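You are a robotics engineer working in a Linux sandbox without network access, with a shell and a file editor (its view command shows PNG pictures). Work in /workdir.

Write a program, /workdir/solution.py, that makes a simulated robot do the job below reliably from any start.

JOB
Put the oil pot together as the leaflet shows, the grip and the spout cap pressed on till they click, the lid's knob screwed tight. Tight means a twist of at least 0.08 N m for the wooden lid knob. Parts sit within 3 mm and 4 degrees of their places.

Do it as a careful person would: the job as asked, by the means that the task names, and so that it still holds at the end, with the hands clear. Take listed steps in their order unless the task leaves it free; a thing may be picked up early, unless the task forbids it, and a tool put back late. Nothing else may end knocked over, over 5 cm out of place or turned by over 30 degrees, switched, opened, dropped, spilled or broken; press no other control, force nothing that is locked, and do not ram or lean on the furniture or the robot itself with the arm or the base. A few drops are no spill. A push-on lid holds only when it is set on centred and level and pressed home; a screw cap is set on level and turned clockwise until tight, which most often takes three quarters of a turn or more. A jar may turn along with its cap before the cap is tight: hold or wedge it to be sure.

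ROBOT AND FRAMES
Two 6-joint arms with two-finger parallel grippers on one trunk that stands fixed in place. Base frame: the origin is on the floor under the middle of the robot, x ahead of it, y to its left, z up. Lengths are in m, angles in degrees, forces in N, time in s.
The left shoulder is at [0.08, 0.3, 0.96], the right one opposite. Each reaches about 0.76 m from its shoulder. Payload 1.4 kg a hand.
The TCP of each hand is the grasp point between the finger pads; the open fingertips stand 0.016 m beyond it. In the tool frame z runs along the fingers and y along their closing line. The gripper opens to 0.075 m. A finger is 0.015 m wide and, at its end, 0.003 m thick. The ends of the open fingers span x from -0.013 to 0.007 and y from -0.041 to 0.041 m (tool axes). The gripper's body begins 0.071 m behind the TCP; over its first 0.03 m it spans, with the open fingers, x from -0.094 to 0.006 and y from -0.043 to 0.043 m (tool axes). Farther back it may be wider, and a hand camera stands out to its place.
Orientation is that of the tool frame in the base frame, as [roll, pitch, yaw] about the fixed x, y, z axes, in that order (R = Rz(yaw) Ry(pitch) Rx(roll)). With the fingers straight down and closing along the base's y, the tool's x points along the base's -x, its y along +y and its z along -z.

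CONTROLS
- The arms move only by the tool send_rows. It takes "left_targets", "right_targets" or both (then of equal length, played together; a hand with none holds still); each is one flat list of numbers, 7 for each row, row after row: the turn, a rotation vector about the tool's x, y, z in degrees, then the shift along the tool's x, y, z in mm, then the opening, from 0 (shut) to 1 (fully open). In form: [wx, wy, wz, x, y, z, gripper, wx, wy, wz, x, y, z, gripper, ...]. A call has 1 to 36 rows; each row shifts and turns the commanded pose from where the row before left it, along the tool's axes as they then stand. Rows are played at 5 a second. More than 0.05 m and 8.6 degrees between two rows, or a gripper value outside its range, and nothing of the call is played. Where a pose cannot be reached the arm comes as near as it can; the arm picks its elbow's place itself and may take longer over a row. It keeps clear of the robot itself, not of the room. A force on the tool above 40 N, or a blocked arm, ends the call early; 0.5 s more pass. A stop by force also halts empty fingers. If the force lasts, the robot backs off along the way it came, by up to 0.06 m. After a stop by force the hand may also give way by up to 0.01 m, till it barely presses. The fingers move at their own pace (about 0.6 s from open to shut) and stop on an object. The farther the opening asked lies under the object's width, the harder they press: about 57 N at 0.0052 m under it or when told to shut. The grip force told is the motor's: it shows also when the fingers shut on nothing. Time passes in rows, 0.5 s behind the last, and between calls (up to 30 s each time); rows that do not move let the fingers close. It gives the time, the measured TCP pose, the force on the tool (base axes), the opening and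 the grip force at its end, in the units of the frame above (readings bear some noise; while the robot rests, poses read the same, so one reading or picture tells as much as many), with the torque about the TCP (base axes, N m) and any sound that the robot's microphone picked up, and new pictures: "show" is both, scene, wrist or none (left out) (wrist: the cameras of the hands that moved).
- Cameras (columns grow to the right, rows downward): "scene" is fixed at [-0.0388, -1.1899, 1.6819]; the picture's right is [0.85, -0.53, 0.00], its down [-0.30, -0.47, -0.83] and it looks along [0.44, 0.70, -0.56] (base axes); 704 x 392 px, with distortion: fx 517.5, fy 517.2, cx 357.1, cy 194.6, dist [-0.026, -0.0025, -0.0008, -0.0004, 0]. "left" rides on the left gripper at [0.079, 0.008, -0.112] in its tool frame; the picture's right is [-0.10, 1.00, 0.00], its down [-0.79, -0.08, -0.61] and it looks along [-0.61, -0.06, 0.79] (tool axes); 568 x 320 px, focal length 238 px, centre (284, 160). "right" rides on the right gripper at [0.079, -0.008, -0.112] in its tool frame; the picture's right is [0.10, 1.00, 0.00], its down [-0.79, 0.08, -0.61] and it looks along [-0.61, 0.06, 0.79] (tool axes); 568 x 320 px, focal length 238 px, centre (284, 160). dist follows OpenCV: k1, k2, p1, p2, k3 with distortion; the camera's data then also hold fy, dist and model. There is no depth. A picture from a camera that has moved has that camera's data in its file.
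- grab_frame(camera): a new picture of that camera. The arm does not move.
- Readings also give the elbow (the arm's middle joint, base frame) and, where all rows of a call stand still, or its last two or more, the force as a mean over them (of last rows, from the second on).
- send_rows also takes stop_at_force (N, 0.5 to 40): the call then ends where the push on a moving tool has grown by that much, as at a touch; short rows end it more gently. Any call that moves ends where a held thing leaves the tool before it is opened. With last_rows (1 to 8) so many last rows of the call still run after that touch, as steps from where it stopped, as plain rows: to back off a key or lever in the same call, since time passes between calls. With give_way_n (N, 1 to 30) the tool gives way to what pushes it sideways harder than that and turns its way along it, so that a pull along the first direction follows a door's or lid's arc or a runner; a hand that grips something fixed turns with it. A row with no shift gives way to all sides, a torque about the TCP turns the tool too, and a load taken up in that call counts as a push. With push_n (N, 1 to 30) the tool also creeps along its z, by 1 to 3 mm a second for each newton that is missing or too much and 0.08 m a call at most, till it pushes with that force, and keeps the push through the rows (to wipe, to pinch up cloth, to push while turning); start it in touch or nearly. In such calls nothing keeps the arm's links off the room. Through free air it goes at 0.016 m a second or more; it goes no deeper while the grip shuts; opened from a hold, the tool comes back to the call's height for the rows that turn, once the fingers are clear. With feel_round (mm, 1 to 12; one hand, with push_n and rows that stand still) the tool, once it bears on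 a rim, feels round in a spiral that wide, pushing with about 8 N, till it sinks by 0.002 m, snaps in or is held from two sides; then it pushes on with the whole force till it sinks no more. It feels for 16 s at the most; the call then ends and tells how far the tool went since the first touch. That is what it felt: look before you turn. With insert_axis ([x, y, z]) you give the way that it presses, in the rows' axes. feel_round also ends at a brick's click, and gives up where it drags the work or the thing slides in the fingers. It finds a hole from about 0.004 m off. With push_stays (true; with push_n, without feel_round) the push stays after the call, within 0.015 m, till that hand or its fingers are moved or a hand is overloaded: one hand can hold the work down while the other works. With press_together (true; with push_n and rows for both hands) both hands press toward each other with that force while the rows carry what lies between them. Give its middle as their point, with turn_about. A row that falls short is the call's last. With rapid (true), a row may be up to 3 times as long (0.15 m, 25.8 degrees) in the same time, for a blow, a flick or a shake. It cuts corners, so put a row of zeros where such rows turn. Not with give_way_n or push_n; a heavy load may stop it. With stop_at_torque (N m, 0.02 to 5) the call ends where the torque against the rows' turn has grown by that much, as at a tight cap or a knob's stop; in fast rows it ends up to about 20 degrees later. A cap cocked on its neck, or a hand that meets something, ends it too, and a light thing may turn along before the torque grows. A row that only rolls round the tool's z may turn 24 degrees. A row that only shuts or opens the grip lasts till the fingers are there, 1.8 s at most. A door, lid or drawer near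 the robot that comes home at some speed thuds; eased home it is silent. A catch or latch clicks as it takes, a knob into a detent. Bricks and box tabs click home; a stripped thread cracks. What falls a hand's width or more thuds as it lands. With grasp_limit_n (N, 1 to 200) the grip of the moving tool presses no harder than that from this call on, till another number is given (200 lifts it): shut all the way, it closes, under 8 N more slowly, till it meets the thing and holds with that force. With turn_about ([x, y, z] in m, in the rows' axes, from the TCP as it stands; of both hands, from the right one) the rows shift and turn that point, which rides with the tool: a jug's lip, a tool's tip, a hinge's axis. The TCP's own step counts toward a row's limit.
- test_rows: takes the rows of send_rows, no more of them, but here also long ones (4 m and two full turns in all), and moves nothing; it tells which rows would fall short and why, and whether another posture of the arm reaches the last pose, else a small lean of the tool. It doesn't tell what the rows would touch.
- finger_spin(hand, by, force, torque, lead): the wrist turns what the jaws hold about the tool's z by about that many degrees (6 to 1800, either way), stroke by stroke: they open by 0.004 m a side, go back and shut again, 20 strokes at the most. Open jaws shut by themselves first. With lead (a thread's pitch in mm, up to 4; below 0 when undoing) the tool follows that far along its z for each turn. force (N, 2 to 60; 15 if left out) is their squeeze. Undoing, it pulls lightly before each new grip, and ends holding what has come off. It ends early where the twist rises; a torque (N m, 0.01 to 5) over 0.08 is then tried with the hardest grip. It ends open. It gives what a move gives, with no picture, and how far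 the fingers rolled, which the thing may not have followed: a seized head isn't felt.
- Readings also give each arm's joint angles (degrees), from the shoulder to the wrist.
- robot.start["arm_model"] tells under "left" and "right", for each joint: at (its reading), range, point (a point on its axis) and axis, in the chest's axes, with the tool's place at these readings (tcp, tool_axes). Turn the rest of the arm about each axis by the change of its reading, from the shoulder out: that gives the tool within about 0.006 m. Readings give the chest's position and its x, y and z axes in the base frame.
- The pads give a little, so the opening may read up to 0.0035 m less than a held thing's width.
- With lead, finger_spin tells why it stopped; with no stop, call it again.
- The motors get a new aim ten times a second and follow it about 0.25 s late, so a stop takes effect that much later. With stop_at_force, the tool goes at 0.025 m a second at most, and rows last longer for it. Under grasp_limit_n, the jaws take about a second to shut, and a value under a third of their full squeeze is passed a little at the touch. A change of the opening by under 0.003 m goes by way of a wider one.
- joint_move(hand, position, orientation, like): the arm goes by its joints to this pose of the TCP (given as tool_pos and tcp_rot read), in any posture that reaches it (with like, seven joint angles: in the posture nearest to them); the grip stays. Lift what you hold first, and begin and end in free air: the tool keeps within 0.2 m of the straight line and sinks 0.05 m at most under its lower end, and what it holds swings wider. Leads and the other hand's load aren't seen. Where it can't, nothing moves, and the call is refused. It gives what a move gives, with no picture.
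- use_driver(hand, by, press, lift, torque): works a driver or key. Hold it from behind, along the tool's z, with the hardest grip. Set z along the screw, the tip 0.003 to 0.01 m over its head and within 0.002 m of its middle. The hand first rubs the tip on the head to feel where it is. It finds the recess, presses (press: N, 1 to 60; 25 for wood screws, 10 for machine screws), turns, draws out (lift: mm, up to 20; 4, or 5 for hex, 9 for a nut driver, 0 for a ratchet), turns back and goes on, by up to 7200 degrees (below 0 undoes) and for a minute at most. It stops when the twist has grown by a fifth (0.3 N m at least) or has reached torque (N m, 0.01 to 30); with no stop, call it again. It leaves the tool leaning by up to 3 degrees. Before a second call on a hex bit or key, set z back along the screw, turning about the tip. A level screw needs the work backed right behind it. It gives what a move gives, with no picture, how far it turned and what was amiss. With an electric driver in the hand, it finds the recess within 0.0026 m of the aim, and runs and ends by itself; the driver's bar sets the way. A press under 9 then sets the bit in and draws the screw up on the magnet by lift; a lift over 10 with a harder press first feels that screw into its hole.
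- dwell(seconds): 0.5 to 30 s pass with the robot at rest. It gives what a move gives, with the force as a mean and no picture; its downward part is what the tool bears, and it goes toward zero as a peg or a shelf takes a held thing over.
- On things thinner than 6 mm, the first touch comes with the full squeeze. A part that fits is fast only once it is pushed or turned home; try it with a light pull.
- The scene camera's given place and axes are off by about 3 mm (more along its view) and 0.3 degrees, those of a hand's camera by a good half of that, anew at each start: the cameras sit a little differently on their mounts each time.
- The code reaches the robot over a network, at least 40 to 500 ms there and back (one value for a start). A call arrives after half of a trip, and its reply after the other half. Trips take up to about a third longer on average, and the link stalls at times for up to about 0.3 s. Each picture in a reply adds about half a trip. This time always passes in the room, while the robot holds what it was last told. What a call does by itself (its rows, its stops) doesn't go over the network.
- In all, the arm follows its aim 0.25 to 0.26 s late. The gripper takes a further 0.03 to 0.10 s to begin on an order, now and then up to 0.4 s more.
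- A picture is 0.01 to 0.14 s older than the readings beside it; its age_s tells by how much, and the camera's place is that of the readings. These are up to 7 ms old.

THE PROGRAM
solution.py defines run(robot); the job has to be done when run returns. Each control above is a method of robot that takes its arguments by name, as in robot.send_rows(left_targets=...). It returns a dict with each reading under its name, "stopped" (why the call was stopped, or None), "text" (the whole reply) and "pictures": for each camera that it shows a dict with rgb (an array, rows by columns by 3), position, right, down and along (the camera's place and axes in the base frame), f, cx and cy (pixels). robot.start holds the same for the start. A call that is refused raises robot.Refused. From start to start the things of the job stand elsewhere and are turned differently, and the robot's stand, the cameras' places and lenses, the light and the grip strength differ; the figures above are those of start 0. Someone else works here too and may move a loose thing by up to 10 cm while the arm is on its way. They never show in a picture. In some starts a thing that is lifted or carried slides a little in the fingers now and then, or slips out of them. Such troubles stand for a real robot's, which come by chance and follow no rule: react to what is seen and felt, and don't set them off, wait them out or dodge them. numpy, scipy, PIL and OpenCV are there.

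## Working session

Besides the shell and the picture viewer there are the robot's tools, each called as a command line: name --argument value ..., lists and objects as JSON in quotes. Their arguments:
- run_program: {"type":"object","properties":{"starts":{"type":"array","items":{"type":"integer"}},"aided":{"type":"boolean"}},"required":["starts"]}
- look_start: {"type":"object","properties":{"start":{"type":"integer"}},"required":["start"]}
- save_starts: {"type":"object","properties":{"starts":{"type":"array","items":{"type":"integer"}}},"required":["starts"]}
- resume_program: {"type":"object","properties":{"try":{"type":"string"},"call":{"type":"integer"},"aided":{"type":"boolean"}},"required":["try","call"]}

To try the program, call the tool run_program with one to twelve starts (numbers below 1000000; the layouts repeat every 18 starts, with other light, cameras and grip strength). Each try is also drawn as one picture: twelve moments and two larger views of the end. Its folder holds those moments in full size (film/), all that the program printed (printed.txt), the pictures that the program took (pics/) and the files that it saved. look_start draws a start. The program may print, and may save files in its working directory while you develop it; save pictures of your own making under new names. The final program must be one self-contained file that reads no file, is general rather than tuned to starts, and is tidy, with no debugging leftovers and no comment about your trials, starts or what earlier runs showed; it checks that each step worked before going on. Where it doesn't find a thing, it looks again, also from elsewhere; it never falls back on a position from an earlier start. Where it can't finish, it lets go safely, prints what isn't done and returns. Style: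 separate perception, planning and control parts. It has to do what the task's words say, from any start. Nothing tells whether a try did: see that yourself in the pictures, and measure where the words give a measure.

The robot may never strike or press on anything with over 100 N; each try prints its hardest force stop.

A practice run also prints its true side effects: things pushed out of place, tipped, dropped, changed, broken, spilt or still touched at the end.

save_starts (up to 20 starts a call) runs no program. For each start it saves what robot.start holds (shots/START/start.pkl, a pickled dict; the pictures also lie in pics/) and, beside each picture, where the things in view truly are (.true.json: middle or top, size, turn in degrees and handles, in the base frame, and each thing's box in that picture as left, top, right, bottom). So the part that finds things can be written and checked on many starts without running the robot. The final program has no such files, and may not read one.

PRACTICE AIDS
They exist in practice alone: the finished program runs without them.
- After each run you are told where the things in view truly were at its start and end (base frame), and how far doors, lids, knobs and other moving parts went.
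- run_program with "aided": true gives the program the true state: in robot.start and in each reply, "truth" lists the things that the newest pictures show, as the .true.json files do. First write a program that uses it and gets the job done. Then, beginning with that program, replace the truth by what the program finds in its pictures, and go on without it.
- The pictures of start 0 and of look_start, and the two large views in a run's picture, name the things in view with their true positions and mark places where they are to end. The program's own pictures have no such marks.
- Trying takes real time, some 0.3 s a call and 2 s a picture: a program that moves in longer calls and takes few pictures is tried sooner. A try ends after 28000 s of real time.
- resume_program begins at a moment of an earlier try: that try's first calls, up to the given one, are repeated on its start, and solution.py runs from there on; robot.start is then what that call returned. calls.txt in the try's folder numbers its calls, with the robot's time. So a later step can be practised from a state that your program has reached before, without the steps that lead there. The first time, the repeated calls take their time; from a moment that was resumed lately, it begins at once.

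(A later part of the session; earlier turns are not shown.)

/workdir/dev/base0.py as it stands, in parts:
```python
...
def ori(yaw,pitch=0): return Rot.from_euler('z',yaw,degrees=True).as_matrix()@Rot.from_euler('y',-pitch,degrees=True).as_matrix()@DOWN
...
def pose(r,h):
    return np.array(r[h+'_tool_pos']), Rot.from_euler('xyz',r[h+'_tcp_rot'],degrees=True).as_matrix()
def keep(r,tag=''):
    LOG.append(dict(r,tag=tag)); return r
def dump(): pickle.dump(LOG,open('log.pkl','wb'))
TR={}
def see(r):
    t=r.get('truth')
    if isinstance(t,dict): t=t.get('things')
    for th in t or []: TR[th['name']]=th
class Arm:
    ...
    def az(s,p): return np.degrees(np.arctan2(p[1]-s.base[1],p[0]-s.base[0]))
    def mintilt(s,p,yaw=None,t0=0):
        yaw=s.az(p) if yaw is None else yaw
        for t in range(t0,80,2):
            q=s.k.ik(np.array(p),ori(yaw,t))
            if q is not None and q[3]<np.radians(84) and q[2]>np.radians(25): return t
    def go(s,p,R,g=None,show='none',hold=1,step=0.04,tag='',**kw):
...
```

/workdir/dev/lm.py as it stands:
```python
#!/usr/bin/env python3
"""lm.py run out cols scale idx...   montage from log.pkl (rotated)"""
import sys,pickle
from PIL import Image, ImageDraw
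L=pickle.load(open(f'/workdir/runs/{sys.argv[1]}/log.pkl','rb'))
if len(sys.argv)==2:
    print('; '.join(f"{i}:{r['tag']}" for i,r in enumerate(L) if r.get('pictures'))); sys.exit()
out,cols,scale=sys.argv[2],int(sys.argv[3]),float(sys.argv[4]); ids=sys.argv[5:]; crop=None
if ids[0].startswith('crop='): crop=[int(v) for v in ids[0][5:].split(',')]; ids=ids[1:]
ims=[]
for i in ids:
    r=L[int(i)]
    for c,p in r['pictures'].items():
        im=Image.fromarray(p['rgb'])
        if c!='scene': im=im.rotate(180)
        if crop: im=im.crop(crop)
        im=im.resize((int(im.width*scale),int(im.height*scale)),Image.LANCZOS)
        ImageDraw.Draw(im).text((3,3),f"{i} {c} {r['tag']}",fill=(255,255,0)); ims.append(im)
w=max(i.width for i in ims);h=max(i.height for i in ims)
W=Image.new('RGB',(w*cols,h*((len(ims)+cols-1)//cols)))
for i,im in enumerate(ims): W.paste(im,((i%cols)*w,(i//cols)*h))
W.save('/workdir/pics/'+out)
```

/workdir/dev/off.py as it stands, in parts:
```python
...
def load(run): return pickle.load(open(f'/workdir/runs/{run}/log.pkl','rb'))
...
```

```bash
cd /workdir && cat dev/ba0.py dev/fit0.py; export OMP_NUM_THREADS=1; python dev/t1.py 005_start4 6 | tail -45
```

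```text
import sys; sys.path.insert(0,'/workdir/dev')
from kin import *
from boxfit import camof
import cv2, scipy.sparse as sp, scipy.sparse.linalg as spl
from scipy.sparse.csgraph import connected_components
np.set_printoptions(suppress=True,linewidth=200,precision=2)
run=sys.argv[1]
L=pickle.load(open(f'/workdir/runs/{run}/log.pkl','rb'))
K={h:Kin(L[0],h) for h in ('left','right')}
V=[]
sift=cv2.SIFT_create(contrastThreshold=0.02)
for i,r in enumerate(L):
    if r.get('hand') and r.get('pictures'):
        h=r['hand'];p=r['pictures'][h]; c,R=camof(p)
        m=np.full((320,568),255,np.uint8)
        poly=np.array([[160,0],[170,40],[105,72],[215,195],[232,190],[232,55],[280,55],[280,85],[345,90],[338,205],[355,203],[480,75],[440,0]])
        if h=='left': poly[:,0]=568-poly[:,0]; poly=np.array([[130,0],[88,75],[213,203],[230,205],[225,90],[290,85],[290,55],[336,55],[336,190],[353,195],[463,72],[410,35],[410,0]])
        cv2.fillPoly(m,[np.array([568,320])-poly],0)
        kp,de=sift.detectAndCompute(cv2.cvtColor(p['rgb'],cv2.COLOR_RGB2GRAY),m)
        de=np.sqrt(de/de.sum(1,keepdims=True))
        q=np.radians(r[h+'_joint angles'])[REAL]; tp,tR,J=K[h].fk(q,True)
        V.append(dict(i=i,h=h,c=c,R=R,uv=(np.array([k.pt for k in kp])+0.25-[284,160])/237.5,de=de,q=q,tp=np.array(r[h+'_tool_pos']),J=J,tag=r['tag'],tR=tR))
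off=np.cumsum([0]+[len(v['uv']) for v in V]); E=[]
bf=cv2.BFMatcher()
for a in range(len(V)):
    for b in range(a+1,len(V)):
        ms=[m for m,n in bf.knnMatch(V[a]['de'],V[b]['de'],k=2) if m.distance<0.75*n.distance]
        if len(ms)<15: continue
        ia=np.array([m.queryIdx for m in ms]);ib=np.array([m.trainIdx for m in ms])
        ra=np.c_[V[a]['uv'][ia],np.ones(len(ia))]@V[a]['R'].T; rb=np.c_[V[b]['uv'][ib],np.ones(len(ia))]@V[b]['R'].T
        n=np.cross(V[b]['c']-V[a]['c'],ra); ok=np.abs((n*rb).sum(1))/np.linalg.norm(n,axis=1)/np.linalg.norm(rb,axis=1)<0.08
        ia,ib=ia[ok],ib[ok]
        if len(ia)<15: continue
        _,inl=cv2.findEssentialMat(V[a]['uv'][ia],V[b]['uv'][ib],np.eye(3),cv2.RANSAC,0.999,0.8/237)
        inl=inl.ravel()>0
        if inl.sum()>=14: E+=list(zip(ia[inl]+off[a],ib[inl]+off[b]))
E=np.array(E); n,lab=connected_components(sp.coo_matrix((np.ones(len(E)),E.T),(off[-1],)*2),directed=False)
cam=np.repeat(np.arange(len(V)),np.diff(off)); UV=np.vstack([v['uv'] for v in V])
C=np.array([v['c'] for v in V]);Rm=np.array([v['R'] for v in V])
X=[];oc=[];op=[];ou=[]
for l in np.where(np.bincount(lab)>=3)[0]:
    k=np.where(lab==l)[0]
    if len(set(cam[k]))<len(k)*0.9: continue
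    d=np.einsum('nij,nj->ni',Rm[cam[k]],np.c_[UV[k],np.ones(len(k))]); d/=np.linalg.norm(d,axis=1)[:,None]
    P=np.eye(3)-d[:,:,None]*d[:,None]; A=P.sum(0)
    if np.linalg.eigvalsh(A)[0]<0.005: continue
    x=np.linalg.solve(A,np.einsum('nij,nj->i',P,C[cam[k]]))
    if (((x-C[cam[k]])*d).sum(1)<0.06).any(): continue
    oc+=list(cam[k]);op+=[len(X)]*len(k);ou+=list(UV[k]);X.append(x)
X=np.array(X);oc=np.array(oc);op=np.array(op);ou=np.array(ou); print(len(V),len(X),len(oc))
N=len(V); D=np.zeros((N,6))  # dpos of camera, rotvec(base)
def skew(v): 
    S=np.zeros(v.shape[:-1]+(3,3)); S[...,0,1]=-v[...,2];S[...,0,2]=v[...,1];S[...,1,2]=-v[...,0]; return S-S.swapaxes(-1,-2)
for it in range(40):
    Rc=Rot.from_rotvec(D[:,3:]).as_matrix()@Rm; w=X[op]-C[oc]-D[oc,:3]; Y=np.einsum('nji,nj->ni',Rc[oc],w); Y[:,2]=np.maximum(Y[:,2],0.02)
    e=(Y[:,:2]/Y[:,2:]-ou)*237.5; s=max(0.5,20*0.8**it); wt=1/np.sqrt(1+(e**2).sum(1)/s**2)/0.4
    Jp=np.zeros((len(oc),2,3));Jp[:,0,0]=Jp[:,1,1]=1/Y[:,2];Jp[:,:,2]=-Y[:,:2]/Y[:,2:]**2; Jp*=237.5*wt[:,None,None]
    JX=Jp@Rc[oc].swapaxes(1,2); Jall=np.concatenate([-JX,JX@skew(w),JX],2)
    cols=np.concatenate([oc[:,None]*6+np.arange(6),N*6+op[:,None]*3+np.arange(3)],1)
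    J=sp.csr_matrix((Jall.ravel(),(np.repeat(np.arange(2*len(oc)),9),np.repeat(cols,2,0).ravel())),(2*len(oc),N*6+3*len(X)))
    pr=np.r_[np.tile([1/0.02**2]*3+[1/0.5**2]*3,N),np.full(3*len(X),10.)]
    d=spl.spsolve((J.T@J+sp.diags(pr)).tocsc(),-J.T@(e*wt[:,None]).ravel()-pr*np.r_[D.ravel(),np.zeros(3*len(X))])
    dd=d[:N*6].reshape(N,6); D[:,:3]+=dd[:,:3]; D[:,3:]=(Rot.from_rotvec(dd[:,3:])*Rot.from_rotvec(D[:,3:])).as_rotvec(); X+=d[N*6:].reshape(-1,3)
en=np.linalg.norm(e,axis=1); print('median',np.median(en),(en<1).mean())
for j,v in enumerate(V):
    dtp=D[j,:3]+(rotv(D[j,3:])-np.eye(3))@(v['tp']-v['c']); dq=np.linalg.solve(v['J'],np.r_[dtp,D[j,3:]])
    v['D']=D[j];v['n']=((oc==j)&(en<1)).sum(); v.pop('de')
    print(v['i'],v['h'][0],v['n'],np.degrees(v['q']).round(),'tool dp',v['tR'].T@dtp*1000,'rot',np.degrees(v['tR'].T@D[j,3:]))
pickle.dump((V,X,oc,op,ou,en),open(f'/workdir/runs/{run}/ba.pkl','wb'))
import sys; sys.path.insert(0,'/workdir/dev')
from kin import *
from scipy.optimize import least_squares
np.set_printoptions(suppress=True,linewidth=200,precision=2)
V=pickle.load(open(f'/workdir/runs/{sys.argv[1]}/ba.pkl','rb'))[0]
V=[v for v in V if v['n']>=35]
c0=np.array([0.4,0,0.9])
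def res(x,mode):
    o=[]
    for v in V:
        a=x[7:].reshape(2,-1)[int(v['h']=='right')]
        dp=v['tR']@a[:3]/1000; w=v['tR']@np.radians(a[3:6])
        if mode>0:
            dq=np.radians(np.r_[a[6:11],0]); 
            if mode>1: dq[1:4]+=-np.radians(a[11:14])*v['J'][2,1:4]/0.4
            t=v['J']@dq; dp=dp+t[:3]; w=w+t[3:]
        G=rotv(np.radians(x[3:6])); c=v['tp']+dp+rotv(w)@(v['c']-v['tp'])
        cm=c0+(1+x[6]/100)*G@(v['c']+v['D'][:3]-c0)+x[:3]/1000; Rm=G@rotv(v['D'][3:]); er=logr(Rm@rotv(w).T)
        o.append(np.r_[v['tR'].T@(cm-c+np.cross(er,v['tp']-v['c']))*1000,np.degrees(v['tR'].T@er)])
    return np.array(o)
for mode in (0,1,2):
    s=least_squares(lambda x:np.r_[(res(x,mode)/([.7]*3+[.15]*3)).ravel(),x[7:]/np.tile([5]*6+[1]*8,2)],np.zeros(7+28),loss='soft_l1')
    r=res(s.x,mode); print(mode,s.x[:7]);print(s.x[7:].reshape(2,-1)); print('rms',r.std(0),'med',np.median(abs(r),0))
    if mode==2:
        for v,e in zip(V,r): print(v['i'],v['h'][0],np.degrees(v['q']).round(),e)
0 s  cup:0.94/74/2 pot:0.70/150/1 strainer:0.61/59/0 cartridge:0.83/94/1 grip:0.97/39/0 knob:1.00/46/0 cap:1.00/19/0 lid:0.32/23!
2 l  grip:1.00/39/0 lid:0.49/34!
4 r  pot:0.62/140/20 strainer:0.73/57/2 cartridge:0.78/54/0 knob:0.88/28/0
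5 r  cup:0.82/37/59 pot:0.79/152! strainer:0.70/67/52 cartridge:0.69/97/6 grip:0.96/52/12 cap:1.00/16/1
6 r  cup:0.81/64/21 pot:0.72/171/14 strainer:0.74/110/13 grip:0.99/67/1 cap:0.80/28/0
7 r  cup:0.89/118/19 pot:0.68/195/52 strainer:0.43/56! grip:0.99/74/2 cap:0.93/37/2
8 r  cup:0.77/64/52 pot:0.69/234/57 grip:1.00/57/0 cap:1.00/33/0
9 r  cup:0.86/77/5 pot:0.85/263/34 grip:0.77/47/0 cap:1.00/38/1
10 r  cup:0.85/74/2 pot:0.85/210/2 strainer:0.59/87/7 grip:0.97/71/1 cap:0.90/35/0
11 r  cup:0.77/166/7 pot:0.81/197/4 strainer:0.52/46/6 cartridge:0.58/66/4 knob:0.71/30/6
12 r  cup:0.86/98/2 pot:0.88/210/2 strainer:0.65/88/1 grip:0.99/69/1 cap:0.89/34/0
13 r  cup:0.15/16! pot:0.06/11!
14 r  cup:0.84/76/20 pot:0.46/131! grip:0.73/37/8
15 r  cup:0.85/90/2 pot:0.50/193! grip:0.36/5!
16 r  cup:0.66/76/4 pot:0.57/106!
56 r  pot:0.59/80! strainer:0.73/76! cartridge:0.75/90/58 knob:0.87/33/4
57 r  pot:0.56/74/31 strainer:0.76/73/11 cartridge:0.66/59/4 knob:0.69/47/4
58 r  pot:0.58/75/7 strainer:0.65/66/5 cartridge:0.45/35! knob:0.94/65/1
59 r  pot:0.57/70/4 strainer:0.58/74/3 cartridge:0.64/54/1 knob:0.93/63/3
62 r  strainer:0.29/13! cartridge:0.64/77! knob:0.05/2!
63 r  strainer:0.29/13! cartridge:0.63/76! knob:0.03/1!
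64 r  strainer:0.27/12! cartridge:0.64/78! knob:0.05/2!
65 r  strainer:0.29/13! cartridge:0.60/72! knob:0.05/2!
66 l  grip:1.00/42/0 lid:0.39/32!
67 l  grip:1.00/42/0 lid:0.52/28/4
68 l  grip:1.00/41/0 lid:0.50/33!
69 l  grip:1.00/41/0 lid:0.49/33!
70 l  cup:0.94/150/7 grip:0.97/34/3 lid:0.50/60!
71 l  cup:0.84/121/10 lid:0.13/25!
72 l  cup:0.82/190/21 pot:0.63/51/11 lid:0.17/42!
73 l  cup:0.85/171/9 pot:0.56/70/2 grip:0.84/77/7 cap:1.00/37/1
74 l  cup:0.98/187/3 pot:0.66/176/6 grip:0.86/18/2 cap:0.93/25/0
75 l  cup:1.00/58/12 pot:0.66/191/18
78 s  cup:0.94/63/0 pot:0.68/146/1 strainer:0.60/58/0 cartridge:0.81/92/0 grip:0.97/39/0 knob:1.00/46/0 cap:1.00/19/0 lid:0.32/23!
78 l  cup:1.00/56/1 pot:0.66/190/10
79 s  cup:0.94/64/0 pot:0.68/146/0 strainer:0.60/58/0 cartridge:0.81/92/0 grip:0.97/39/0 knob:1.00/46/0 cap:1.00/19/0 lid:0.31/22!
79 l  cup:1.00/56/1 pot:0.68/167/3
left [-0.55  0.34 -0.67  0.05 -0.69  0.53] [-0.26  1.46  0.35] [ 0.17  1.69  1.1   0.44 -0.3  -0.25]
right [ 0.64 -6.91  7.78 -7.29 -0.58  1.33] [  8.77 -11.4    9.73] [-1.43 -0.57 -4.86 -0.06 -0.1  -0.12]
{'pot': [-4.6, -1.0, -0.1, 0.8], 'cup': [0.2, 2.8, -0.0, -0.0], 'lid': [-1.2, 0.1, 0.0, -0.0], 'strainer': [-2.0, 4.7, -0.7, 0.4], 'cartridge': [-4.4, 4.7, 0.2, 0.0], 'grip': [-1.9, -2.2, 0.2, -0.0], 'knob': [-4.2, -4.8, 0.2, 0.0], 'cap': [-3.6, 1.1, 0.0, -0.0]}
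3.070679187774658
```

```bash
cd /workdir && export OMP_NUM_THREADS=1; cat runs/005_start4/printed.txt | tail -20 | cut -c1-300; python dev/lm.py 005_start4 m0.png 3 1 6 7 8 9 11 13 14 15 16; python dev/fit0.py 004_start5 | head -14;  python dev/fit0.py 004_start2 | head -14
```

```text
[0, 1, 0] 6 [-0.7 -0.7 -1.2] [0.1 0.3 0.3] [-3.4, -2.7, -1.7]
[0, 1, 0] 8 [ 0.1 -0.2  1. ] [ 0.2 -0.   0.3] [-4.2, -2.1, -1.3]
[0, 1, 0] 7 [0.1 0.4 1.2] [ 0.2 -0.1  0.3] [0.1, -0.6, 0.6]
[0, 1, 0] 6 [0.4 0.8 0.8] [ 0.2 -0.   0.2] [0.2, -0.6, -0.2]
[0, 1, 0] 5 [0.2 0.9 0. ] [0.2 0.1 0.2] [-4.6, -1.7, -1.6]
[0, 1, 0] 4 [-0.1  1.3 -0.6] [0.1 0.2 0.1] [1.8, 0.8, 0.5]
[0, 1, 0] 2 [-0.6  1.3 -1.7] [ 0.   0.3 -0. ] [3.1, 1.8, 1.2]
[0, 1, 0] 0 [-0.1  1.3 -2.2] [-0.1  0.4 -0.1] [2.3, 1.5, 1.0]
[0, 0, 1] 1 [-0.3  1.2 -3.4] [-0.1  0.4 -0.1] [2.3, 1.3, 0.7]
[0, 0, 1] 2 [-0.3  1.1 -4.3] [-0.1  0.4 -0.1] [0.8, 1.0, -0.4]
[0, 0, 1] 3 [-0.6  0.9 -5.4] [-0.1  0.5 -0.1] [-0.3, -0.8, -1.1]
[0, 0, 1] 4 [-1.   0.7 -5.5] [-0.1  0.5 -0.1] [0.3, 0.5, -0.6]
[0, 0, 1] 6 [-0.5  0.4 -4.5] [-0.1  0.4 -0.1] [-5.6, -1.2, -3.3]
[0, 0, 1] 8 [-0.3  0.6 -4.6] [-0.1  0.5 -0.1] [2.6, 1.1, -0.8]
[0, 0, 1] 7 [-0.3  0.6 -3.6] [-0.1  0.4 -0.1] [5.4, 2.8, 2.1]
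[0, 0, 1] 6 [-0.6  0.5 -2.8] [-0.1  0.5 -0.1] [2.3, 1.6, 1.7]
[0, 0, 1] 5 [-0.6  0.3 -2.3] [-0.1  0.4 -0.1] [4.1, 3.0, 1.4]
[0, 0, 1] 4 [-0.9  0.4 -2.3] [-0.1  0.4 -0.1] [2.6, 1.5, 1.0]
[0, 0, 1] 2 [-0.7  0.7 -2. ] [-0.1  0.4 -0.1] [1.8, 1.5, 1.4]
[0, 0, 1] 0 [-0.3  0.7 -0.8] [-0.   0.3 -0.1] [2.1, 1.6, 1.2]
0 [-4.86  0.4   2.71  0.12  0.86  0.19 -0.62]
[[ 9.41 -1.89  0.57  1.52  3.04 -2.03  0.   -0.   -0.    0.    0.    0.    0.   -0.  ]
 [ 1.24 -0.17 -2.28  1.55 -0.14 -0.75  0.    0.    0.    0.    0.    0.    0.    0.  ]]
rms [1.17 3.47 1.74 0.45 0.41 0.35] med [0.59 1.74 1.21 0.22 0.29 0.16]
1 [-4.84  5.53 -5.82  0.38  1.24  0.87 -0.09]
[[ 2.8  -1.43 -1.   -0.08  0.22 -1.15 -1.57  1.23  0.23  1.81 -1.76  0.    0.    0.  ]
 [ 0.34 -4.61  1.81  1.23 -0.56  0.03  1.41  1.07 -0.22 -0.16  0.21  0.    0.    0.  ]]
rms [0.59 0.93 0.7  0.13 0.27 0.19] med [0.29 0.59 0.59 0.05 0.19 0.16]
2 [-4.69  5.67 -4.74  0.48  1.19  0.84 -0.07]
[[ 1.53 -1.59 -0.11 -0.    0.25 -1.1  -1.55  0.44 -0.32  2.   -1.62  0.39  0.93  0.32]
 [ 0.24 -3.57  2.93  0.84 -0.3   0.07  1.39  0.31  0.31 -0.14  0.52  0.44 -0.71  1.54]]
rms [0.62 0.71 0.68 0.14 0.18 0.19] med [0.32 0.45 0.55 0.05 0.11 0.15]
2 l [-22.  -3. 102.  75.  90.  -2.] [-1.07  0.35 -0.64  0.03  0.08  0.14]
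4 r [-22.  -2. 102.  76.  90.  -2.] [-0.43  1.08  0.01  0.02  0.02  0.04]
0 [-7.65 -6.45 11.29 -0.39  1.05  0.71 -2.3 ]
[[ -3.17 -11.71 -13.01   0.25  -2.84  -1.26   0.    -0.     0.    -0.    -0.    -0.    -0.    -0.  ]
 [  6.47  -0.46  -6.06  -0.79   3.75   2.08   0.     0.     0.     0.     0.     0.     0.     0.  ]]
rms [6.35 5.18 4.32 0.67 1.14 0.4 ] med [0.94 5.12 1.46 0.15 0.26 0.11]
1 [ -2.65 -16.96  -6.68  -0.72   1.26  -1.02  -0.94]
[[-0.6  -2.66 -4.06  0.32 -0.36 -1.87  2.26  0.8   0.82 -4.03 -0.21  0.    0.    0.  ]
 [-0.51  1.84 -0.8  -0.46 -0.37  1.12 -2.67  1.47  0.38  2.46 -0.21  0.    0.    0.  ]]
rms [6.76 0.76 4.15 0.16 1.09 0.18] med [0.38 0.58 0.35 0.08 0.14 0.15]
2 [ -2.51 -16.7   -8.21  -0.74   1.22  -1.08  -0.9 ]
[[ 0.22 -2.65 -0.53  0.37 -0.19 -1.77  2.2   0.99 -0.87 -3.92 -0.2  -0.39  2.18  0.44]
 [-0.22  1.79  0.46 -0.31 -0.17  1.14 -2.7   0.9   0.69  2.15 -0.34  0.37  0.06 -0.11]]
rms [6.56 0.79 3.8  0.15 0.99 0.18] med [0.51 0.52 0.56 0.07 0.13 0.17]
2 l [-22.  -2. 102.  76.  90.  -2.] [-1.35  0.08  0.05 -0.04 -0.01  0.18]
4 r [-22.  -3. 103.  75.  90.  -2.] [0.23 1.   0.16 0.08 0.   0.  ]
```

View /workdir/pics/m0.png

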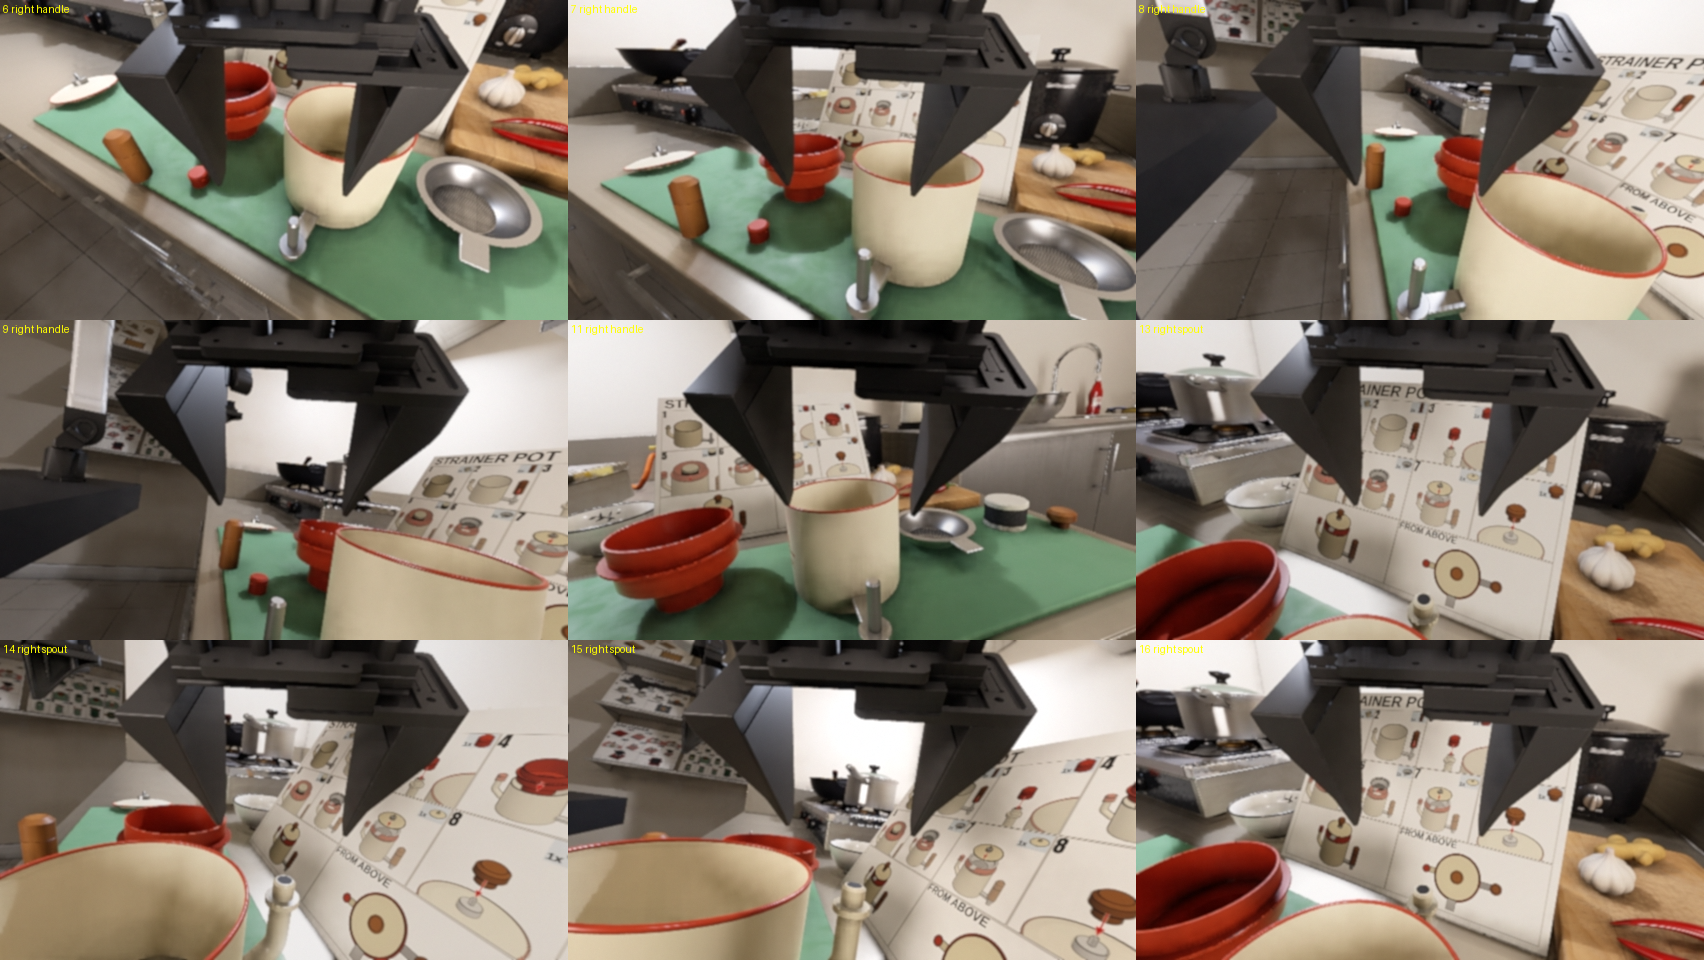

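```bash
cd /workdir && export OMP_NUM_THREADS=1; python dev/ba0.py 005_start4 | cut -c1-150; python - <<'E'
import pickle
L=pickle.load(open('/workdir/runs/005_start4/log.pkl','rb'))
p=L[6]['pictures']['right']; print({k:v for k,v in p.items() if k!='rgb'})
print(L[6]['truth'])
for run in ('004_start2','004_start5','005_start4'):
    L=pickle.load(open(f'/workdir/runs/{run}/log.pkl','rb'))
    S={}
    for r in L:
        for t in r.get('truth') or []: S.setdefault(t['name'],set()).add((tuple(t['centre']),t['yaw'],t.get('tilt'),tuple(t['foot_top_z'])))
    print(run,{k:v for k,v in S.items() if len(v)>1 or 'lid' in k})
E
```

```text
34 447 2197
median 0.17242661835651443 0.9153390987710515
2 l 67 [-22.  -3. 102.  75.  90.  -2.] tool dp [ 0.51 -2.34  1.21] rot [ 0.75  0.83 -1.73]
4 r 68 [-22.  -3. 102.  75.  90.  -2.] tool dp [-10.68  -9.11  -1.06] rot [-0.1  -5.34  0.55]
5 r 40 [24. 15. 93. 73. 90. -1.] tool dp [-6.99  1.98 -0.59] rot [-1.71 -5.11  0.13]
6 r 41 [28. 29. 84. 67. 90.  3.] tool dp [-5.14  4.46 -0.67] rot [-2.08 -4.79  0.02]
7 r 100 [ 29.   8. 115.  32.  91.   3.] tool dp [-9.14  5.72 -9.27] rot [-2.5  -4.37  0.78]
8 r 85 [ 25.  11. 110.  40.  73. -42.] tool dp [-9.25 -2.09 -7.05] rot [ 1.25 -4.49 -1.33]
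9 r 58 [ 16.   2. 131.  13.  52. -42.] tool dp [-10.34  -2.06 -10.38] rot [ 0.59 -3.64 -2.39]
10 r 104 [ 29.  11. 108.  40.  91.   3.] tool dp [-8.07  5.59 -7.98] rot [-2.4  -4.48  0.62]
11 r 38 [ 36.   7. 116.  35. 118.  51.] tool dp [ -0.47  14.23 -12.22] rot [-4.42 -1.09  3.52]
12 r 120 [ 29.  10. 105.  45.  92.   4.] tool dp [-8.32  6.01 -7.29] rot [-2.5  -4.55  0.7 ]
13 r 127 [18. 50. 44. 65. 90. -1.] tool dp [-27.08   4.94 -15.7 ] rot [-1.87 -8.47  0.13]
14 r 84 [ 14.  41.  67.  46.  66. -40.] tool dp [-7.67 -1.6  -1.11] rot [ 0.94 -3.88 -1.54]
15 r 89 [  9.  38.  78.  35.  48. -50.] tool dp [-6.39 -2.09 -2.55] rot [ 0.97 -3.03 -2.56]
16 r 139 [18. 44. 55. 55. 89. -2.] tool dp [-6.08  3.28 -1.55] rot [-1.9  -4.48  0.32]
56 r 1 [-9. 34. 94. 51. 90. -9.] tool dp [-4.31 -0.76 -3.16] rot [-0.92 -2.05  1.74]
57 r 2 [-9. 34. 94. 51. 90. -9.] tool dp [-0.23 -2.64 -1.4 ] rot [-1.95 -1.69  2.09]
58 r 3 [-9. 34. 94. 51. 90. -9.] tool dp [-8.08  2.86 -4.15] rot [-0.77 -1.49  1.89]
59 r 2 [-9. 35. 94. 51. 90. -9.] tool dp [-2.11 -1.49 -3.02] rot [-1.12 -1.9   1.76]
62 r 17 [-46.   6.  98.  71.  90.  -1.] tool dp [-4.13  9.39 -9.25] rot [-3.09 -3.3  -3.79]
63 r 14 [-46.   6.  98.  71.  90.  -1.] tool dp [-4.33  9.53 -9.05] rot [-3.08 -3.26 -3.8 ]
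64 r 18 [-46.   6.  98.  71.  90.  -1.] tool dp [-4.06  9.4  -9.23] rot [-3.09 -3.31 -3.75]
65 r 17 [-46.   6.  98.  71.  90.  -1.] tool dp [-4.08  9.38 -9.2 ] rot [-3.09 -3.35 -3.75]
66 l 71 [-22.  -3. 102.  75.  90.  -2.] tool dp [ 0.63 -3.41  1.73] rot [ 0.73  0.83 -1.67]
67 l 71 [-22.  -3. 102.  75.  90.  -2.] tool dp [ 0.67 -3.44  1.9 ] rot [ 0.73  0.82 -1.7 ]
68 l 67 [-22.  -3. 102.  75.  90.  -2.] tool dp [ 0.72 -3.21  1.8 ] rot [ 0.73  0.83 -1.71]
69 l 59 [-22.  -3. 102.  75.  90.  -2.] tool dp [ 0.65 -3.25  1.81] rot [ 0.73  0.84 -1.71]
70 l 82 [ -0.   6. 104.  50.  90.  -0.] tool dp [1.11 0.04 3.15] rot [ 0.16  1.15 -1.64]
71 l 60 [  0.   0. 147. -17.  90.   0.] tool dp [ 2.18  2.93 -0.34] rot [-0.32  1.73 -0.89]
72 l 10 [  9.  10. 153. -42.  89.  -0.] tool dp [3.43 4.05 0.74] rot [-0.42  1.72 -0.73]
73 l 42 [ 10.  19. 134. -24.  66. -18.] tool dp [ 5.19  4.08 -1.22] rot [-0.16  1.68 -1.54]
74 l 69 [ 12.   9. 111.  19.  70. -20.] tool dp [5.41 3.81 1.06] rot [ 0.24  1.25 -1.62]
75 l 84 [ 33.   6. 103.  37.  59. -37.] tool dp [4.76 2.78 3.31] rot [-0.27  1.17 -2.09]
78 l 79 [ 33.   5. 103.  37.  59. -37.] tool dp [4.66 2.63 3.61] rot [-0.23  1.18 -2.01]
79 l 83 [ 19.  -8. 106.  54.  50. -50.] tool dp [1.02 0.41 1.48] rot [ 0.14  0.64 -2.  ]
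{'position': array([ 0.3032, -0.1733,  1.023 ]), 'right': array([-5.136e-01,  8.580e-01,  7.000e-04]), 'down': array([0.6791, 0.4061, 0.6115]), 'along': array([ 0.5243,  0.3146, -0.7913]), 'f': 237.5, 'cx': 284.0, 'cy': 160.0, 'age_s': 0.048}
[{'name': 'oil pot', 'centre': [0.462, -0.133, 0.838], 'size': [0.204, 0.116, 0.1], 'yaw': 178.0, 'tilt': 0, 'foot_top_z': [0.788, 0.888]}, {'name': 'filter cup', 'centre': [0.504, 0.034, 0.827], 'size': [0.12, 0.12, 0.078], 'yaw': -70.0, 'tilt': 0, 'foot_top_z': [0.788, 0.866]}, {'name': 'charcoal cartridge', 'centre': [0.505, -0.393, 0.809], 'size': [0.056, 0.056, 0.042], 'yaw': -114.0, 'tilt': 0, 'foot_top_z': [0.788, 0.83]}, {'name': 'mesh strainer', 'centre': [0.497, -0.269, 0.8], 'size': [0.111, 0.138, 0.025], 'yaw': -90.0, 'tilt': 0, 'foot_top_z': [0.788, 0.813]}, {'name': 'oil pot lid', 'centre': [0.453, 0.342, 0.805], 'size': [0.112, 0.112, 0.035], 'yaw': -108.0, 'tilt': 10, 'foot_top_z': [0.775, 0.834]}, {'name': 'wooden lid knob', 'centre': [0.47, -0.458, 0.801], 'size': [0.034, 0.033, 0.026], 'yaw': 145.0, 'tilt': 0, 'foot_top_z': [0.788, 0.814]}, {'name': 'wooden grip', 'centre': [0.368, 0.081, 0.821], 'size': [0.028, 0.027, 0.066], 'yaw': 137.0, 'tilt': 0, 'foot_top_z': [0.788, 0.854]}, {'name': 'spout cap', 'centre': [0.396, 0.009, 0.797], 'size': [0.022, 0.021, 0.018], 'yaw': -163.0, 'tilt': 0, 'foot_top_z': [0.788, 0.806]}, {'name': 'green prep board', 'centre': [0.47, -0.064, 0.784], 'size': [0.8, 0.22, 0.008], 'yaw': -90.0, 'tilt': 0, 'foot_top_z': [0.78, 0.788]}, {'name': 'oil pot leaflet', 'centre': [0.715, -0.055, 0.9], 'size': [0.36, 0.178, 0.239], 'yaw': -90.0, 'tilt': 0, 'foot_top_z': [0.78, 1.019]}, {'name': 'chilli', 'centre': [0.645, -0.35, 0.813], 'size': [0.124, 0.019, 0.022], 'yaw': -96.0, 'tilt': 0, 'foot_top_z':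 [0.802, 0.824]}, {'name': 'top drawer', 'centre': [0.571, 0.131, 0.672], 'handles': [[0.322, 0.131, 0.684]], 'moves': 'slides', 'axis': [-1.0, 0.0, 0.0], 'now': 0.0, 'shut_open': [0.0, 0.475]}, {'name': 'chilli', 'centre': [0.685, -0.35, 0.812], 'size': [0.123, 0.018, 0.02], 'yaw': -82.0, 'tilt': 0, 'foot_top_z': [0.802, 0.822]}, {'name': 'right knob of the stove', 'centre': [0.625, 0.55, 0.832], 'handles': [[0.615, 0.55, 0.832]], 'moves': 'turns', 'axis': [-1.0, 0.0, 0.0], 'pivot': [0.632, 0.55, 0.832], 'now': 0.0, 'shut_open': [0.0, 160.0]}, {'name': 'garlic bulb', 'centre': [0.75, -0.3, 0.828], 'size': [0.056, 0.056, 0.051], 'yaw': -90.0, 'tilt': 0, 'foot_top_z': [0.802, 0.853]}]/workdir/dev/ba0.py:31: RuntimeWarning: invalid value encountered in divide
  n=np.cross(V[b]['c']-V[a]['c'],ra); ok=np.abs((n*rb).sum(1))/np.linalg.norm(n,axis=1)/np.linalg.norm(rb,axis=1)<0.08
Traceback (most recent call last):
  File "<stdin>", line 9, in <module>
KeyError: 'yaw'
```

```bash
cd /workdir && cat > dev/e4.py <<'E'
np.set_printoptions(suppress=True,linewidth=200,precision=2)
def run(robot):
    see(robot.start); keep(robot.start,'start')
    A={h:Arm(robot,h) for h in ('left','right')}
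    def shot(a,p,R,tag):
        r=a.go(p,R,hold=2,tag=tag)
        if r is None: return
        r2=a.go(a.p,a.R,hold=0,show='wrist',tag=tag)
        print(tag,(pose(r2,a.h)[0]-pose(r,a.h)[0])*1000,round(r2['time_s']-r['time_s'],2))
    for a in A.values():
        a.go([0.30,a.p[1],0.98],ori(0,5)); shot(a,[0.28,a.base[1]*1.3,1.0],ori(np.sign(a.base[1])*20,5),'park')
    r=robot.grab_frame(camera='scene'); print(list(r)); see(keep(r,'scene'))
    for h,names in (('right',['wooden lid knob','charcoal cartridge','mesh strainer','oil pot']),('left',['oil pot lid','filter cup','oil pot'])):
        a=A[h]
        names=names+[n for n in ('spout cap','wooden grip') if (TR[n]['centre'][1]>0)==(h=='left')]
        for yaw in (-20,10,40):
            yaw*=-np.sign(a.base[1])
            shot(a,[a.base[0]+0.33*np.cos(np.radians(yaw)),a.base[1]+0.33*np.sin(np.radians(yaw)),0.99],ori(yaw,4),'survey')
        for n in names:
            c=np.array(TR[n]['centre']); top=TR[n]['foot_top_z'][1]; az=a.az(c)
            hi=np.r_[c[:2],0.95]; t=a.mintilt(hi,t0=10)
            shot(a,hi,ori(az,t+3),n+' hi')
            c=np.array(TR[n]['centre'])
            lo=np.r_[c[:2],top+0.035]; t2=a.mintilt(lo)
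            shot(a,lo,ori(az,t2),n+' lo')
            if n in('oil pot','mesh strainer','oil pot lid','filter cup'):
                back=-0.04*np.array([np.cos(np.radians(az)),np.sin(np.radians(az)),0])
                for d in (-30,30): shot(a,lo+back+[0,0,0.01],ori(az+d,max(t2+10,25)),n+' side')
                shot(a,lo+back,ori(az,max(t2+10,45)),n+' flat')
            else: shot(a,lo,ori(az,max(t2+10,35)),n+' side')
            a.go(hi,ori(az,t+3),tag=n+' hi')
        shot(a,[0.28,a.base[1]*1.3,1.0],ori(np.sign(a.base[1])*20,5),'park')
    dump()
E
cat dev/base0.py dev/e4.py > solution.py
```

```text
(no output)
```

run_program --starts '[1,3,7]' --aided true

```text
start 1: the program ran to its end; ended at 190 s after 106 calls; force stops 0; side effects: none; picture: runs/007_start1/film.png
truly, at the start (base frame, m): oil pot middle [0.496, 0.007, 0.838], turned -91.0 degrees; filter cup middle [0.508, 0.208, 0.827], turned -91.0 degrees; charcoal cartridge middle [0.411, -0.347, 0.809], turned -106.0 degrees; mesh strainer middle [0.49, -0.191, 0.8], turned -91.0 degrees; oil pot lid middle [0.408, 0.4, 0.805], turned -101.0 degrees; wooden lid knob middle [0.378, -0.249, 0.801], turned 36.0 degrees; wooden grip middle [0.362, 0.077, 0.821], turned 93.0 degrees; spout cap middle [0.393, 0.019, 0.797], turned -51.0 degrees; chilli middle [0.645, -0.3, 0.813], turned -96.0 degrees; chilli middle [0.685, -0.3, 0.812], turned -82.0 degrees; green prep board middle [0.466, 0.014, 0.784], turned -91.0 degrees; garlic bulb middle [0.75, -0.25, 0.828], turned -90.0 degrees; wooden board middle [0.75, -0.295, 0.791], turned 0.0 degrees; oil pot leaflet middle [0.715, -0.005, 0.9], turned -90.0 degrees; dry goods cupboard door middle [0.369, -0.246, 0.448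], turned to 0.0 degrees (shut 0.0, open 108.0); ginger root middle [0.84, -0.295, 0.816], turned -70.0 degrees
truly, at the end (base frame, m): oil pot middle [0.496, 0.007, 0.838], turned -91.0 degrees; filter cup middle [0.508, 0.208, 0.827], turned -91.0 degrees; charcoal cartridge middle [0.411, -0.347, 0.809], turned -106.0 degrees; mesh strainer middle [0.49, -0.191, 0.8], turned -91.0 degrees; oil pot lid middle [0.408, 0.4, 0.805], turned -101.0 degrees; wooden lid knob middle [0.378, -0.249, 0.801], turned 36.0 degrees; wooden grip middle [0.362, 0.077, 0.821], turned 93.0 degrees; spout cap middle [0.393, 0.019, 0.797], turned -51.0 degrees; chilli middle [0.645, -0.3, 0.813], turned -96.0 degrees; right knob of the stove middle [0.625, 0.6, 0.832], turned to 0.0 degrees (shut 0.0, open 160.0)
truly, parts that move: dry goods cupboard door turns from 0 (shut) to 108 (open) degrees: 0 at the start, 0 to 0 on the way, 0 at the end; top drawer slides from 0 (shut) to 475 (open) mm: 0 at the start, 0 to 0 on the way, 0 at the end; right knob of the stove turns from 0 (shut) to 160 (open) degrees: 0 at the start, 0 to 0 on the way, 0 at the end; second drawer slides from 0 (shut) to 475 (open) mm: 0 at the start, 0 to 0 on the way, 0 at the end
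park [0. 0. 0.] 1.1
park [0.  0.1 0. ] 1.1
['stopped', 'text', 'taken', 'truth', 'pictures']
survey [0. 0. 0.] 1.1
survey [0. 0. 0.] 1.1
survey [ 0.  -0.1  0. ] 1.0
wooden lid knob hi [0. 0. 0.] 1.1
wooden lid knob lo [0.1 0.  0. ] 1.0
wooden lid knob side [-0.1  0.  -0.1] 1.1
charcoal cartridge hi [0.  0.  0.1] 1.1
charcoal cartridge lo [0. 0. 0.] 1.1
charcoal cartridge side [-0.1  0.   0. ] 1.1
mesh strainer hi [0.  0.  0.1] 1.2
mesh strainer lo [-0.2 -0.3 -0.2] 1.1
mesh strainer side [ 0.   0.1 -0.1] 1.1
mesh strainer side [0. 0. 0.] 1.2
mesh strainer flat [-0.1  0.  -0.1] 1.1
oil pot hi [0. 0. 0.] 1.1
oil pot lo [0.  0.  0.1] 1.2
oil pot side [-0.1  0.   0. ] 1.1
oil pot side [0.1 0.  0.1] 1.1
oil pot flat [0.  0.  0.1] 1.1
park [0.  0.  0.1] 1.1
survey [ 0.   0.  -0.1] 1.1
survey [0.2 0.5 0. ] 1.1
survey [ 0.  -0.1  0. ] 1.1
oil pot lid hi [0.  0.  0.1] 1.1
oil pot lid lo [0. 0. 0.] 1.1
oil pot lid side [0. 0. 0.] 1.1
oil pot lid side [0.1 0.  0.1] 1.1
oil pot lid flat [0. 0. 0.] 1.1
filter cup hi [0. 0. 0.] 1.0
filter cup lo [0. 0. 0.] 1.2
filter cup side [0.  0.1 0. ] 1.1
filter cup side [0.1 0.  0. ] 1.1
filter cup flat [0. 0. 0.] 1.1
oil pot hi [ 0.1  0.1 -0.2] 1.1
oil pot lo [0.1 0.1 0. ] 1.1
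oil pot side [0. 0. 0.] 1.1
oil pot side [0. 0. 0.] 1.2
oil pot flat [0. 0. 0.] 1.2
spout cap hi [0. 0. 0.] 1.1
spout cap lo [ 0.   0.1 -0.1] 1.1
spout cap side [-0.1  0.   0. ] 1.1
wooden grip hi [0. 0. 0.] 1.1
wooden grip lo [0. 0. 0.] 1.0
wooden grip side [0. 0. 0.] 1.1
park [0. 0. 0.] 1.1

start 3: the program ran to its end; ended at 150 s after 106 calls; force stops 1, the hardest at 40 N; side effects: none; picture: runs/007_start3/film.png
truly, at the start (base frame, m): oil pot middle [0.516, 0.001, 0.838], turned 71.0 degrees; filter cup middle [0.539, 0.194, 0.827], turned 89.0 degrees; charcoal cartridge middle [0.373, -0.244, 0.809], turned -168.0 degrees; mesh strainer middle [0.498, -0.33, 0.8], turned 78.0 degrees; oil pot lid middle [0.409, 0.35, 0.805], turned -73.0 degrees; wooden lid knob middle [0.371, -0.17, 0.801], turned 95.0 degrees; wooden grip middle [0.367, -0.032, 0.821], turned 52.0 degrees; spout cap middle [0.399, 0.017, 0.797], turned 111.0 degrees; green prep board middle [0.47, 0.0, 0.784], turned -90.0 degrees; white bowl with a dark rim middle [0.68, 0.25, 0.81], turned -90.0 degrees
truly, at the end (base frame, m): oil pot middle [0.516, 0.001, 0.838], turned 71.0 degrees; filter cup middle [0.539, 0.194, 0.827], turned 89.0 degrees; charcoal cartridge middle [0.373, -0.244, 0.809], turned -168.0 degrees; mesh strainer middle [0.498, -0.33, 0.8], turned 78.0 degrees; oil pot lid middle [0.409, 0.35, 0.805], turned -73.0 degrees; wooden lid knob middle [0.371, -0.17, 0.801], turned 95.0 degrees; wooden grip middle [0.367, -0.032, 0.821], turned 52.0 degrees; spout cap middle [0.399, 0.017, 0.797], turned 111.0 degrees; chilli middle [0.645, -0.3, 0.813], turned -96.0 degrees; right knob of the stove middle [0.625, 0.6, 0.832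], turned to 0.0 degrees (shut 0.0, open 160.0)
truly, parts that move: top drawer slides from 0 (shut) to 475 (open) mm: 0 at the start, 0 to 0 on the way, 0 at the end; right knob of the stove turns from 0 (shut) to 160 (open) degrees: 0 at the start, 0 to 0 on the way, 0 at the end; dry goods cupboard door turns from 0 (shut) to 108 (open) degrees: 0 at the start, 0 to 0 on the way, 0 at the end; second drawer slides from 0 (shut) to 475 (open) mm: 0 at the start, 0 to 0 on the way, 0 at the end
park [ 0.  -0.1  0. ] 0.8
park [0.3 0.7 0.1] 0.8
['stopped', 'text', 'taken', 'truth', 'pictures']
survey [0. 0. 0.] 0.8
survey [0.  0.  0.1] 0.8
survey [0. 0. 0.] 0.8
wooden lid knob hi [0. 0. 0.] 0.9
wooden lid knob lo [0.1 0.  0. ] 0.8
wooden lid knob side [0. 0. 0.] 0.8
charcoal cartridge hi [-0.1  0.9  0.1] 0.8
charcoal cartridge lo [0.1 0.  0.1] 0.8
charcoal cartridge side [-0.1  0.5 -0.2] 0.8
mesh strainer hi [-0.1  0.1 -0.3] 0.8
mesh strainer lo [ 0.   0.  -0.1] 0.8
mesh strainer side [-0.1  0.   0.1] 0.8
mesh strainer side [0.1 0.  0. ] 0.8
mesh strainer flat [0.  0.1 0. ] 0.8
oil pot hi [0.1 0.  0.1] 0.8
oil pot lo [-0.3  0.3 -0.4] 0.8
oil pot side [-0.4  0.8 -0.1] 0.8
oil pot side [0. 0. 0.] 0.8
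oil pot flat [0. 0. 0.] 0.8
wooden grip hi [ 0.2 -0.1  0.2] 0.8
wooden grip lo [0. 0. 0.] 0.8
wooden grip side [ 0.   0.  -0.1] 0.8
park [0. 0. 0.] 0.9
survey [0.  0.  0.1] 0.8
survey [0.1 0.1 0. ] 0.8
survey [0.1 0.3 0. ] 0.9
oil pot lid hi [0.  0.  0.1] 0.9
oil pot lid lo [0. 0. 0.] 0.9
oil pot lid side [0. 0. 0.] 0.8
oil pot lid side [0.1 0.  0.1] 0.8
oil pot lid flat [0. 0. 0.] 0.8
filter cup hi [-0.1 -0.5  0.4] 0.8
filter cup lo [0.1 0.4 0.4] 0.8
filter cup side [0. 0. 0.] 0.8
filter cup side [0.1 0.2 0.2] 0.8
filter cup flat [0. 0. 0.] 0.8
oil pot hi [0. 0. 0.] 0.8
oil pot lo [-0.1  0.  -0.1] 0.9
oil pot side [0. 0. 0.] 0.8
oil pot side [0. 0. 0.] 0.8
oil pot flat [0.  0.1 0. ] 0.8
spout cap hi [0.1 0.  0.2] 0.8
STOP stopped in row 5 (left hand): the force on the tool passed its limit at 40 N (the readings are from after the stop); the commanded pose is now the measured one
spout cap lo [-0.1  0.1 -0.2] 0.9
spout cap side [-0.2 -0.2 -0.2] 0.9
park [ 0.   0.  -0.1] 0.8

start 7: the program ran to its end; ended at 154 s after 106 calls; force stops 0; side effects: none; picture: runs/007_start7/film.png
truly, at the start (base frame, m): oil pot middle [0.5, 0.043, 0.838], turned -90.0 degrees; filter cup middle [0.53, 0.228, 0.827], turned 173.0 degrees; charcoal cartridge middle [0.501, -0.259, 0.809], turned 77.0 degrees; mesh strainer middle [0.497, -0.155, 0.8], turned -90.0 degrees; oil pot lid middle [0.42, 0.457, 0.805], turned 26.0 degrees; wooden lid knob middle [0.423, -0.316, 0.801], turned 170.0 degrees; wooden grip middle [0.396, -0.119, 0.821], turned -178.0 degrees; spout cap middle [0.384, -0.215, 0.797], turned 43.0 degrees; chilli middle [0.645, -0.25, 0.813], turned -96.0 degrees; chilli middle [0.685, -0.25, 0.812], turned -82.0 degrees; green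 prep board middle [0.47, 0.05, 0.784], turned -90.0 degrees; wooden board middle [0.75, -0.245, 0.791], turned 0.0 degrees; garlic bulb middle [0.75, -0.2, 0.828], turned -90.0 degrees; dry goods cupboard door middle [0.369, -0.196, 0.448], turned to 0.0 degrees (shut 0.0, open 108.0); ginger root middle [0.84, -0.245, 0.816], turned -70.0 degrees
truly, at the end (base frame, m): oil pot middle [0.5, 0.043, 0.838], turned -90.0 degrees; filter cup middle [0.53, 0.228, 0.827], turned 173.0 degrees; charcoal cartridge middle [0.501, -0.259, 0.809], turned 77.0 degrees; mesh strainer middle [0.497, -0.155, 0.8], turned -90.0 degrees; oil pot lid middle [0.42, 0.457, 0.805], turned 26.0 degrees; wooden lid knob middle [0.423, -0.316, 0.801], turned 170.0 degrees; wooden grip middle [0.396, -0.119, 0.821], turned -178.0 degrees; spout cap middle [0.384, -0.215, 0.797], turned 43.0 degrees; chilli middle [0.645, -0.25, 0.813], turned -96.0 degrees; green prep board middle [0.47, 0.05, 0.784], turned -90.0 degrees; white bowl with a dark rim middle [0.68, 0.3, 0.81], turned -90.0 degrees
truly, parts that move: dry goods cupboard door turns from 0 (shut) to 108 (open) degrees: 0 at the start, 0 to 0 on the way, 0 at the end; top drawer slides from 0 (shut) to 475 (open) mm: 0 at the start, 0 to 0 on the way, 0 at the end; right knob of the stove turns from 0 (shut) to 160 (open) degrees: 0 at the start, 0 to 0 on the way, 0 at the end; second drawer slides from 0 (shut) to 475 (open) mm: 0 at the start, 0 to 0 on the way, 0 at the end
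park [0. 0. 0.] 0.8
park [0. 0. 0.] 0.9
['stopped', 'text', 'taken', 'truth', 'pictures']
survey [0. 0. 0.] 0.8
survey [0.  0.  0.1] 0.8
survey [ 0.1  0.  -0.2] 0.8
wooden lid knob hi [0.  0.1 0. ] 0.8
wooden lid knob lo [0.1 0.  0. ] 0.8
wooden lid knob side [-0.1  0.   0. ] 0.8
charcoal cartridge hi [0.  0.  0.1] 0.8
charcoal cartridge lo [0.  0.1 0. ] 1.0
charcoal cartridge side [-0.1  0.  -0.1] 0.9
mesh strainer hi [ 0.  -0.1  0. ] 0.9
mesh strainer lo [-0.9  0.5 -0.7] 0.8
mesh strainer side [ 0.   0.  -0.1] 0.8
mesh strainer side [0. 0. 0.] 0.8
mesh strainer flat [0. 0. 0.] 0.8
oil pot hi [ 0.2 -0.3 -0.5] 0.8
oil pot lo [1.4 1.1 2.8] 0.8
oil pot side [-0.4 -1.  -1.3] 0.9
oil pot side [0. 0. 0.] 0.9
oil pot flat [0. 0. 0.] 0.9
spout cap hi [0. 0. 0.] 0.8
spout cap lo [-0.1 -1.1  0. ] 0.8
spout cap side [0. 0. 0.] 0.8
wooden grip hi [0. 0. 0.] 0.8
wooden grip lo [0.2 0.1 0. ] 0.8
wooden grip side [0. 0. 0.] 0.8
park [0.  0.1 0. ] 0.8
survey [ 0.1 -0.1  0. ] 0.8
survey [0. 0. 0.] 0.9
survey [ 0.7 -0.6  0.3] 0.8
oil pot lid hi [0. 0. 0.] 0.8
oil pot lid lo [0. 0. 0.] 0.8
oil pot lid side [0. 0. 0.] 0.8
oil pot lid side [0. 0. 0.] 0.8
oil pot lid flat [0. 0. 0.] 0.8
filter cup hi [ 0.   0.1 -0.1] 0.8
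filter cup lo [ 1.  -1.   0.5] 0.8
filter cup side [-0.1  0.1  0. ] 0.8
filter cup side [0. 0. 0.] 0.8
filter cup flat [0. 0. 0.] 0.8
oil pot hi [0. 0. 0.] 0.8
oil pot lo [0. 0. 0.] 0.8
oil pot side [ 0.   0.  -0.1] 0.8
oil pot side [ 0.  -0.1  0. ] 0.8
oil pot flat [0.  0.1 0.1] 0.9
park [0. 0. 0.] 0.8
```

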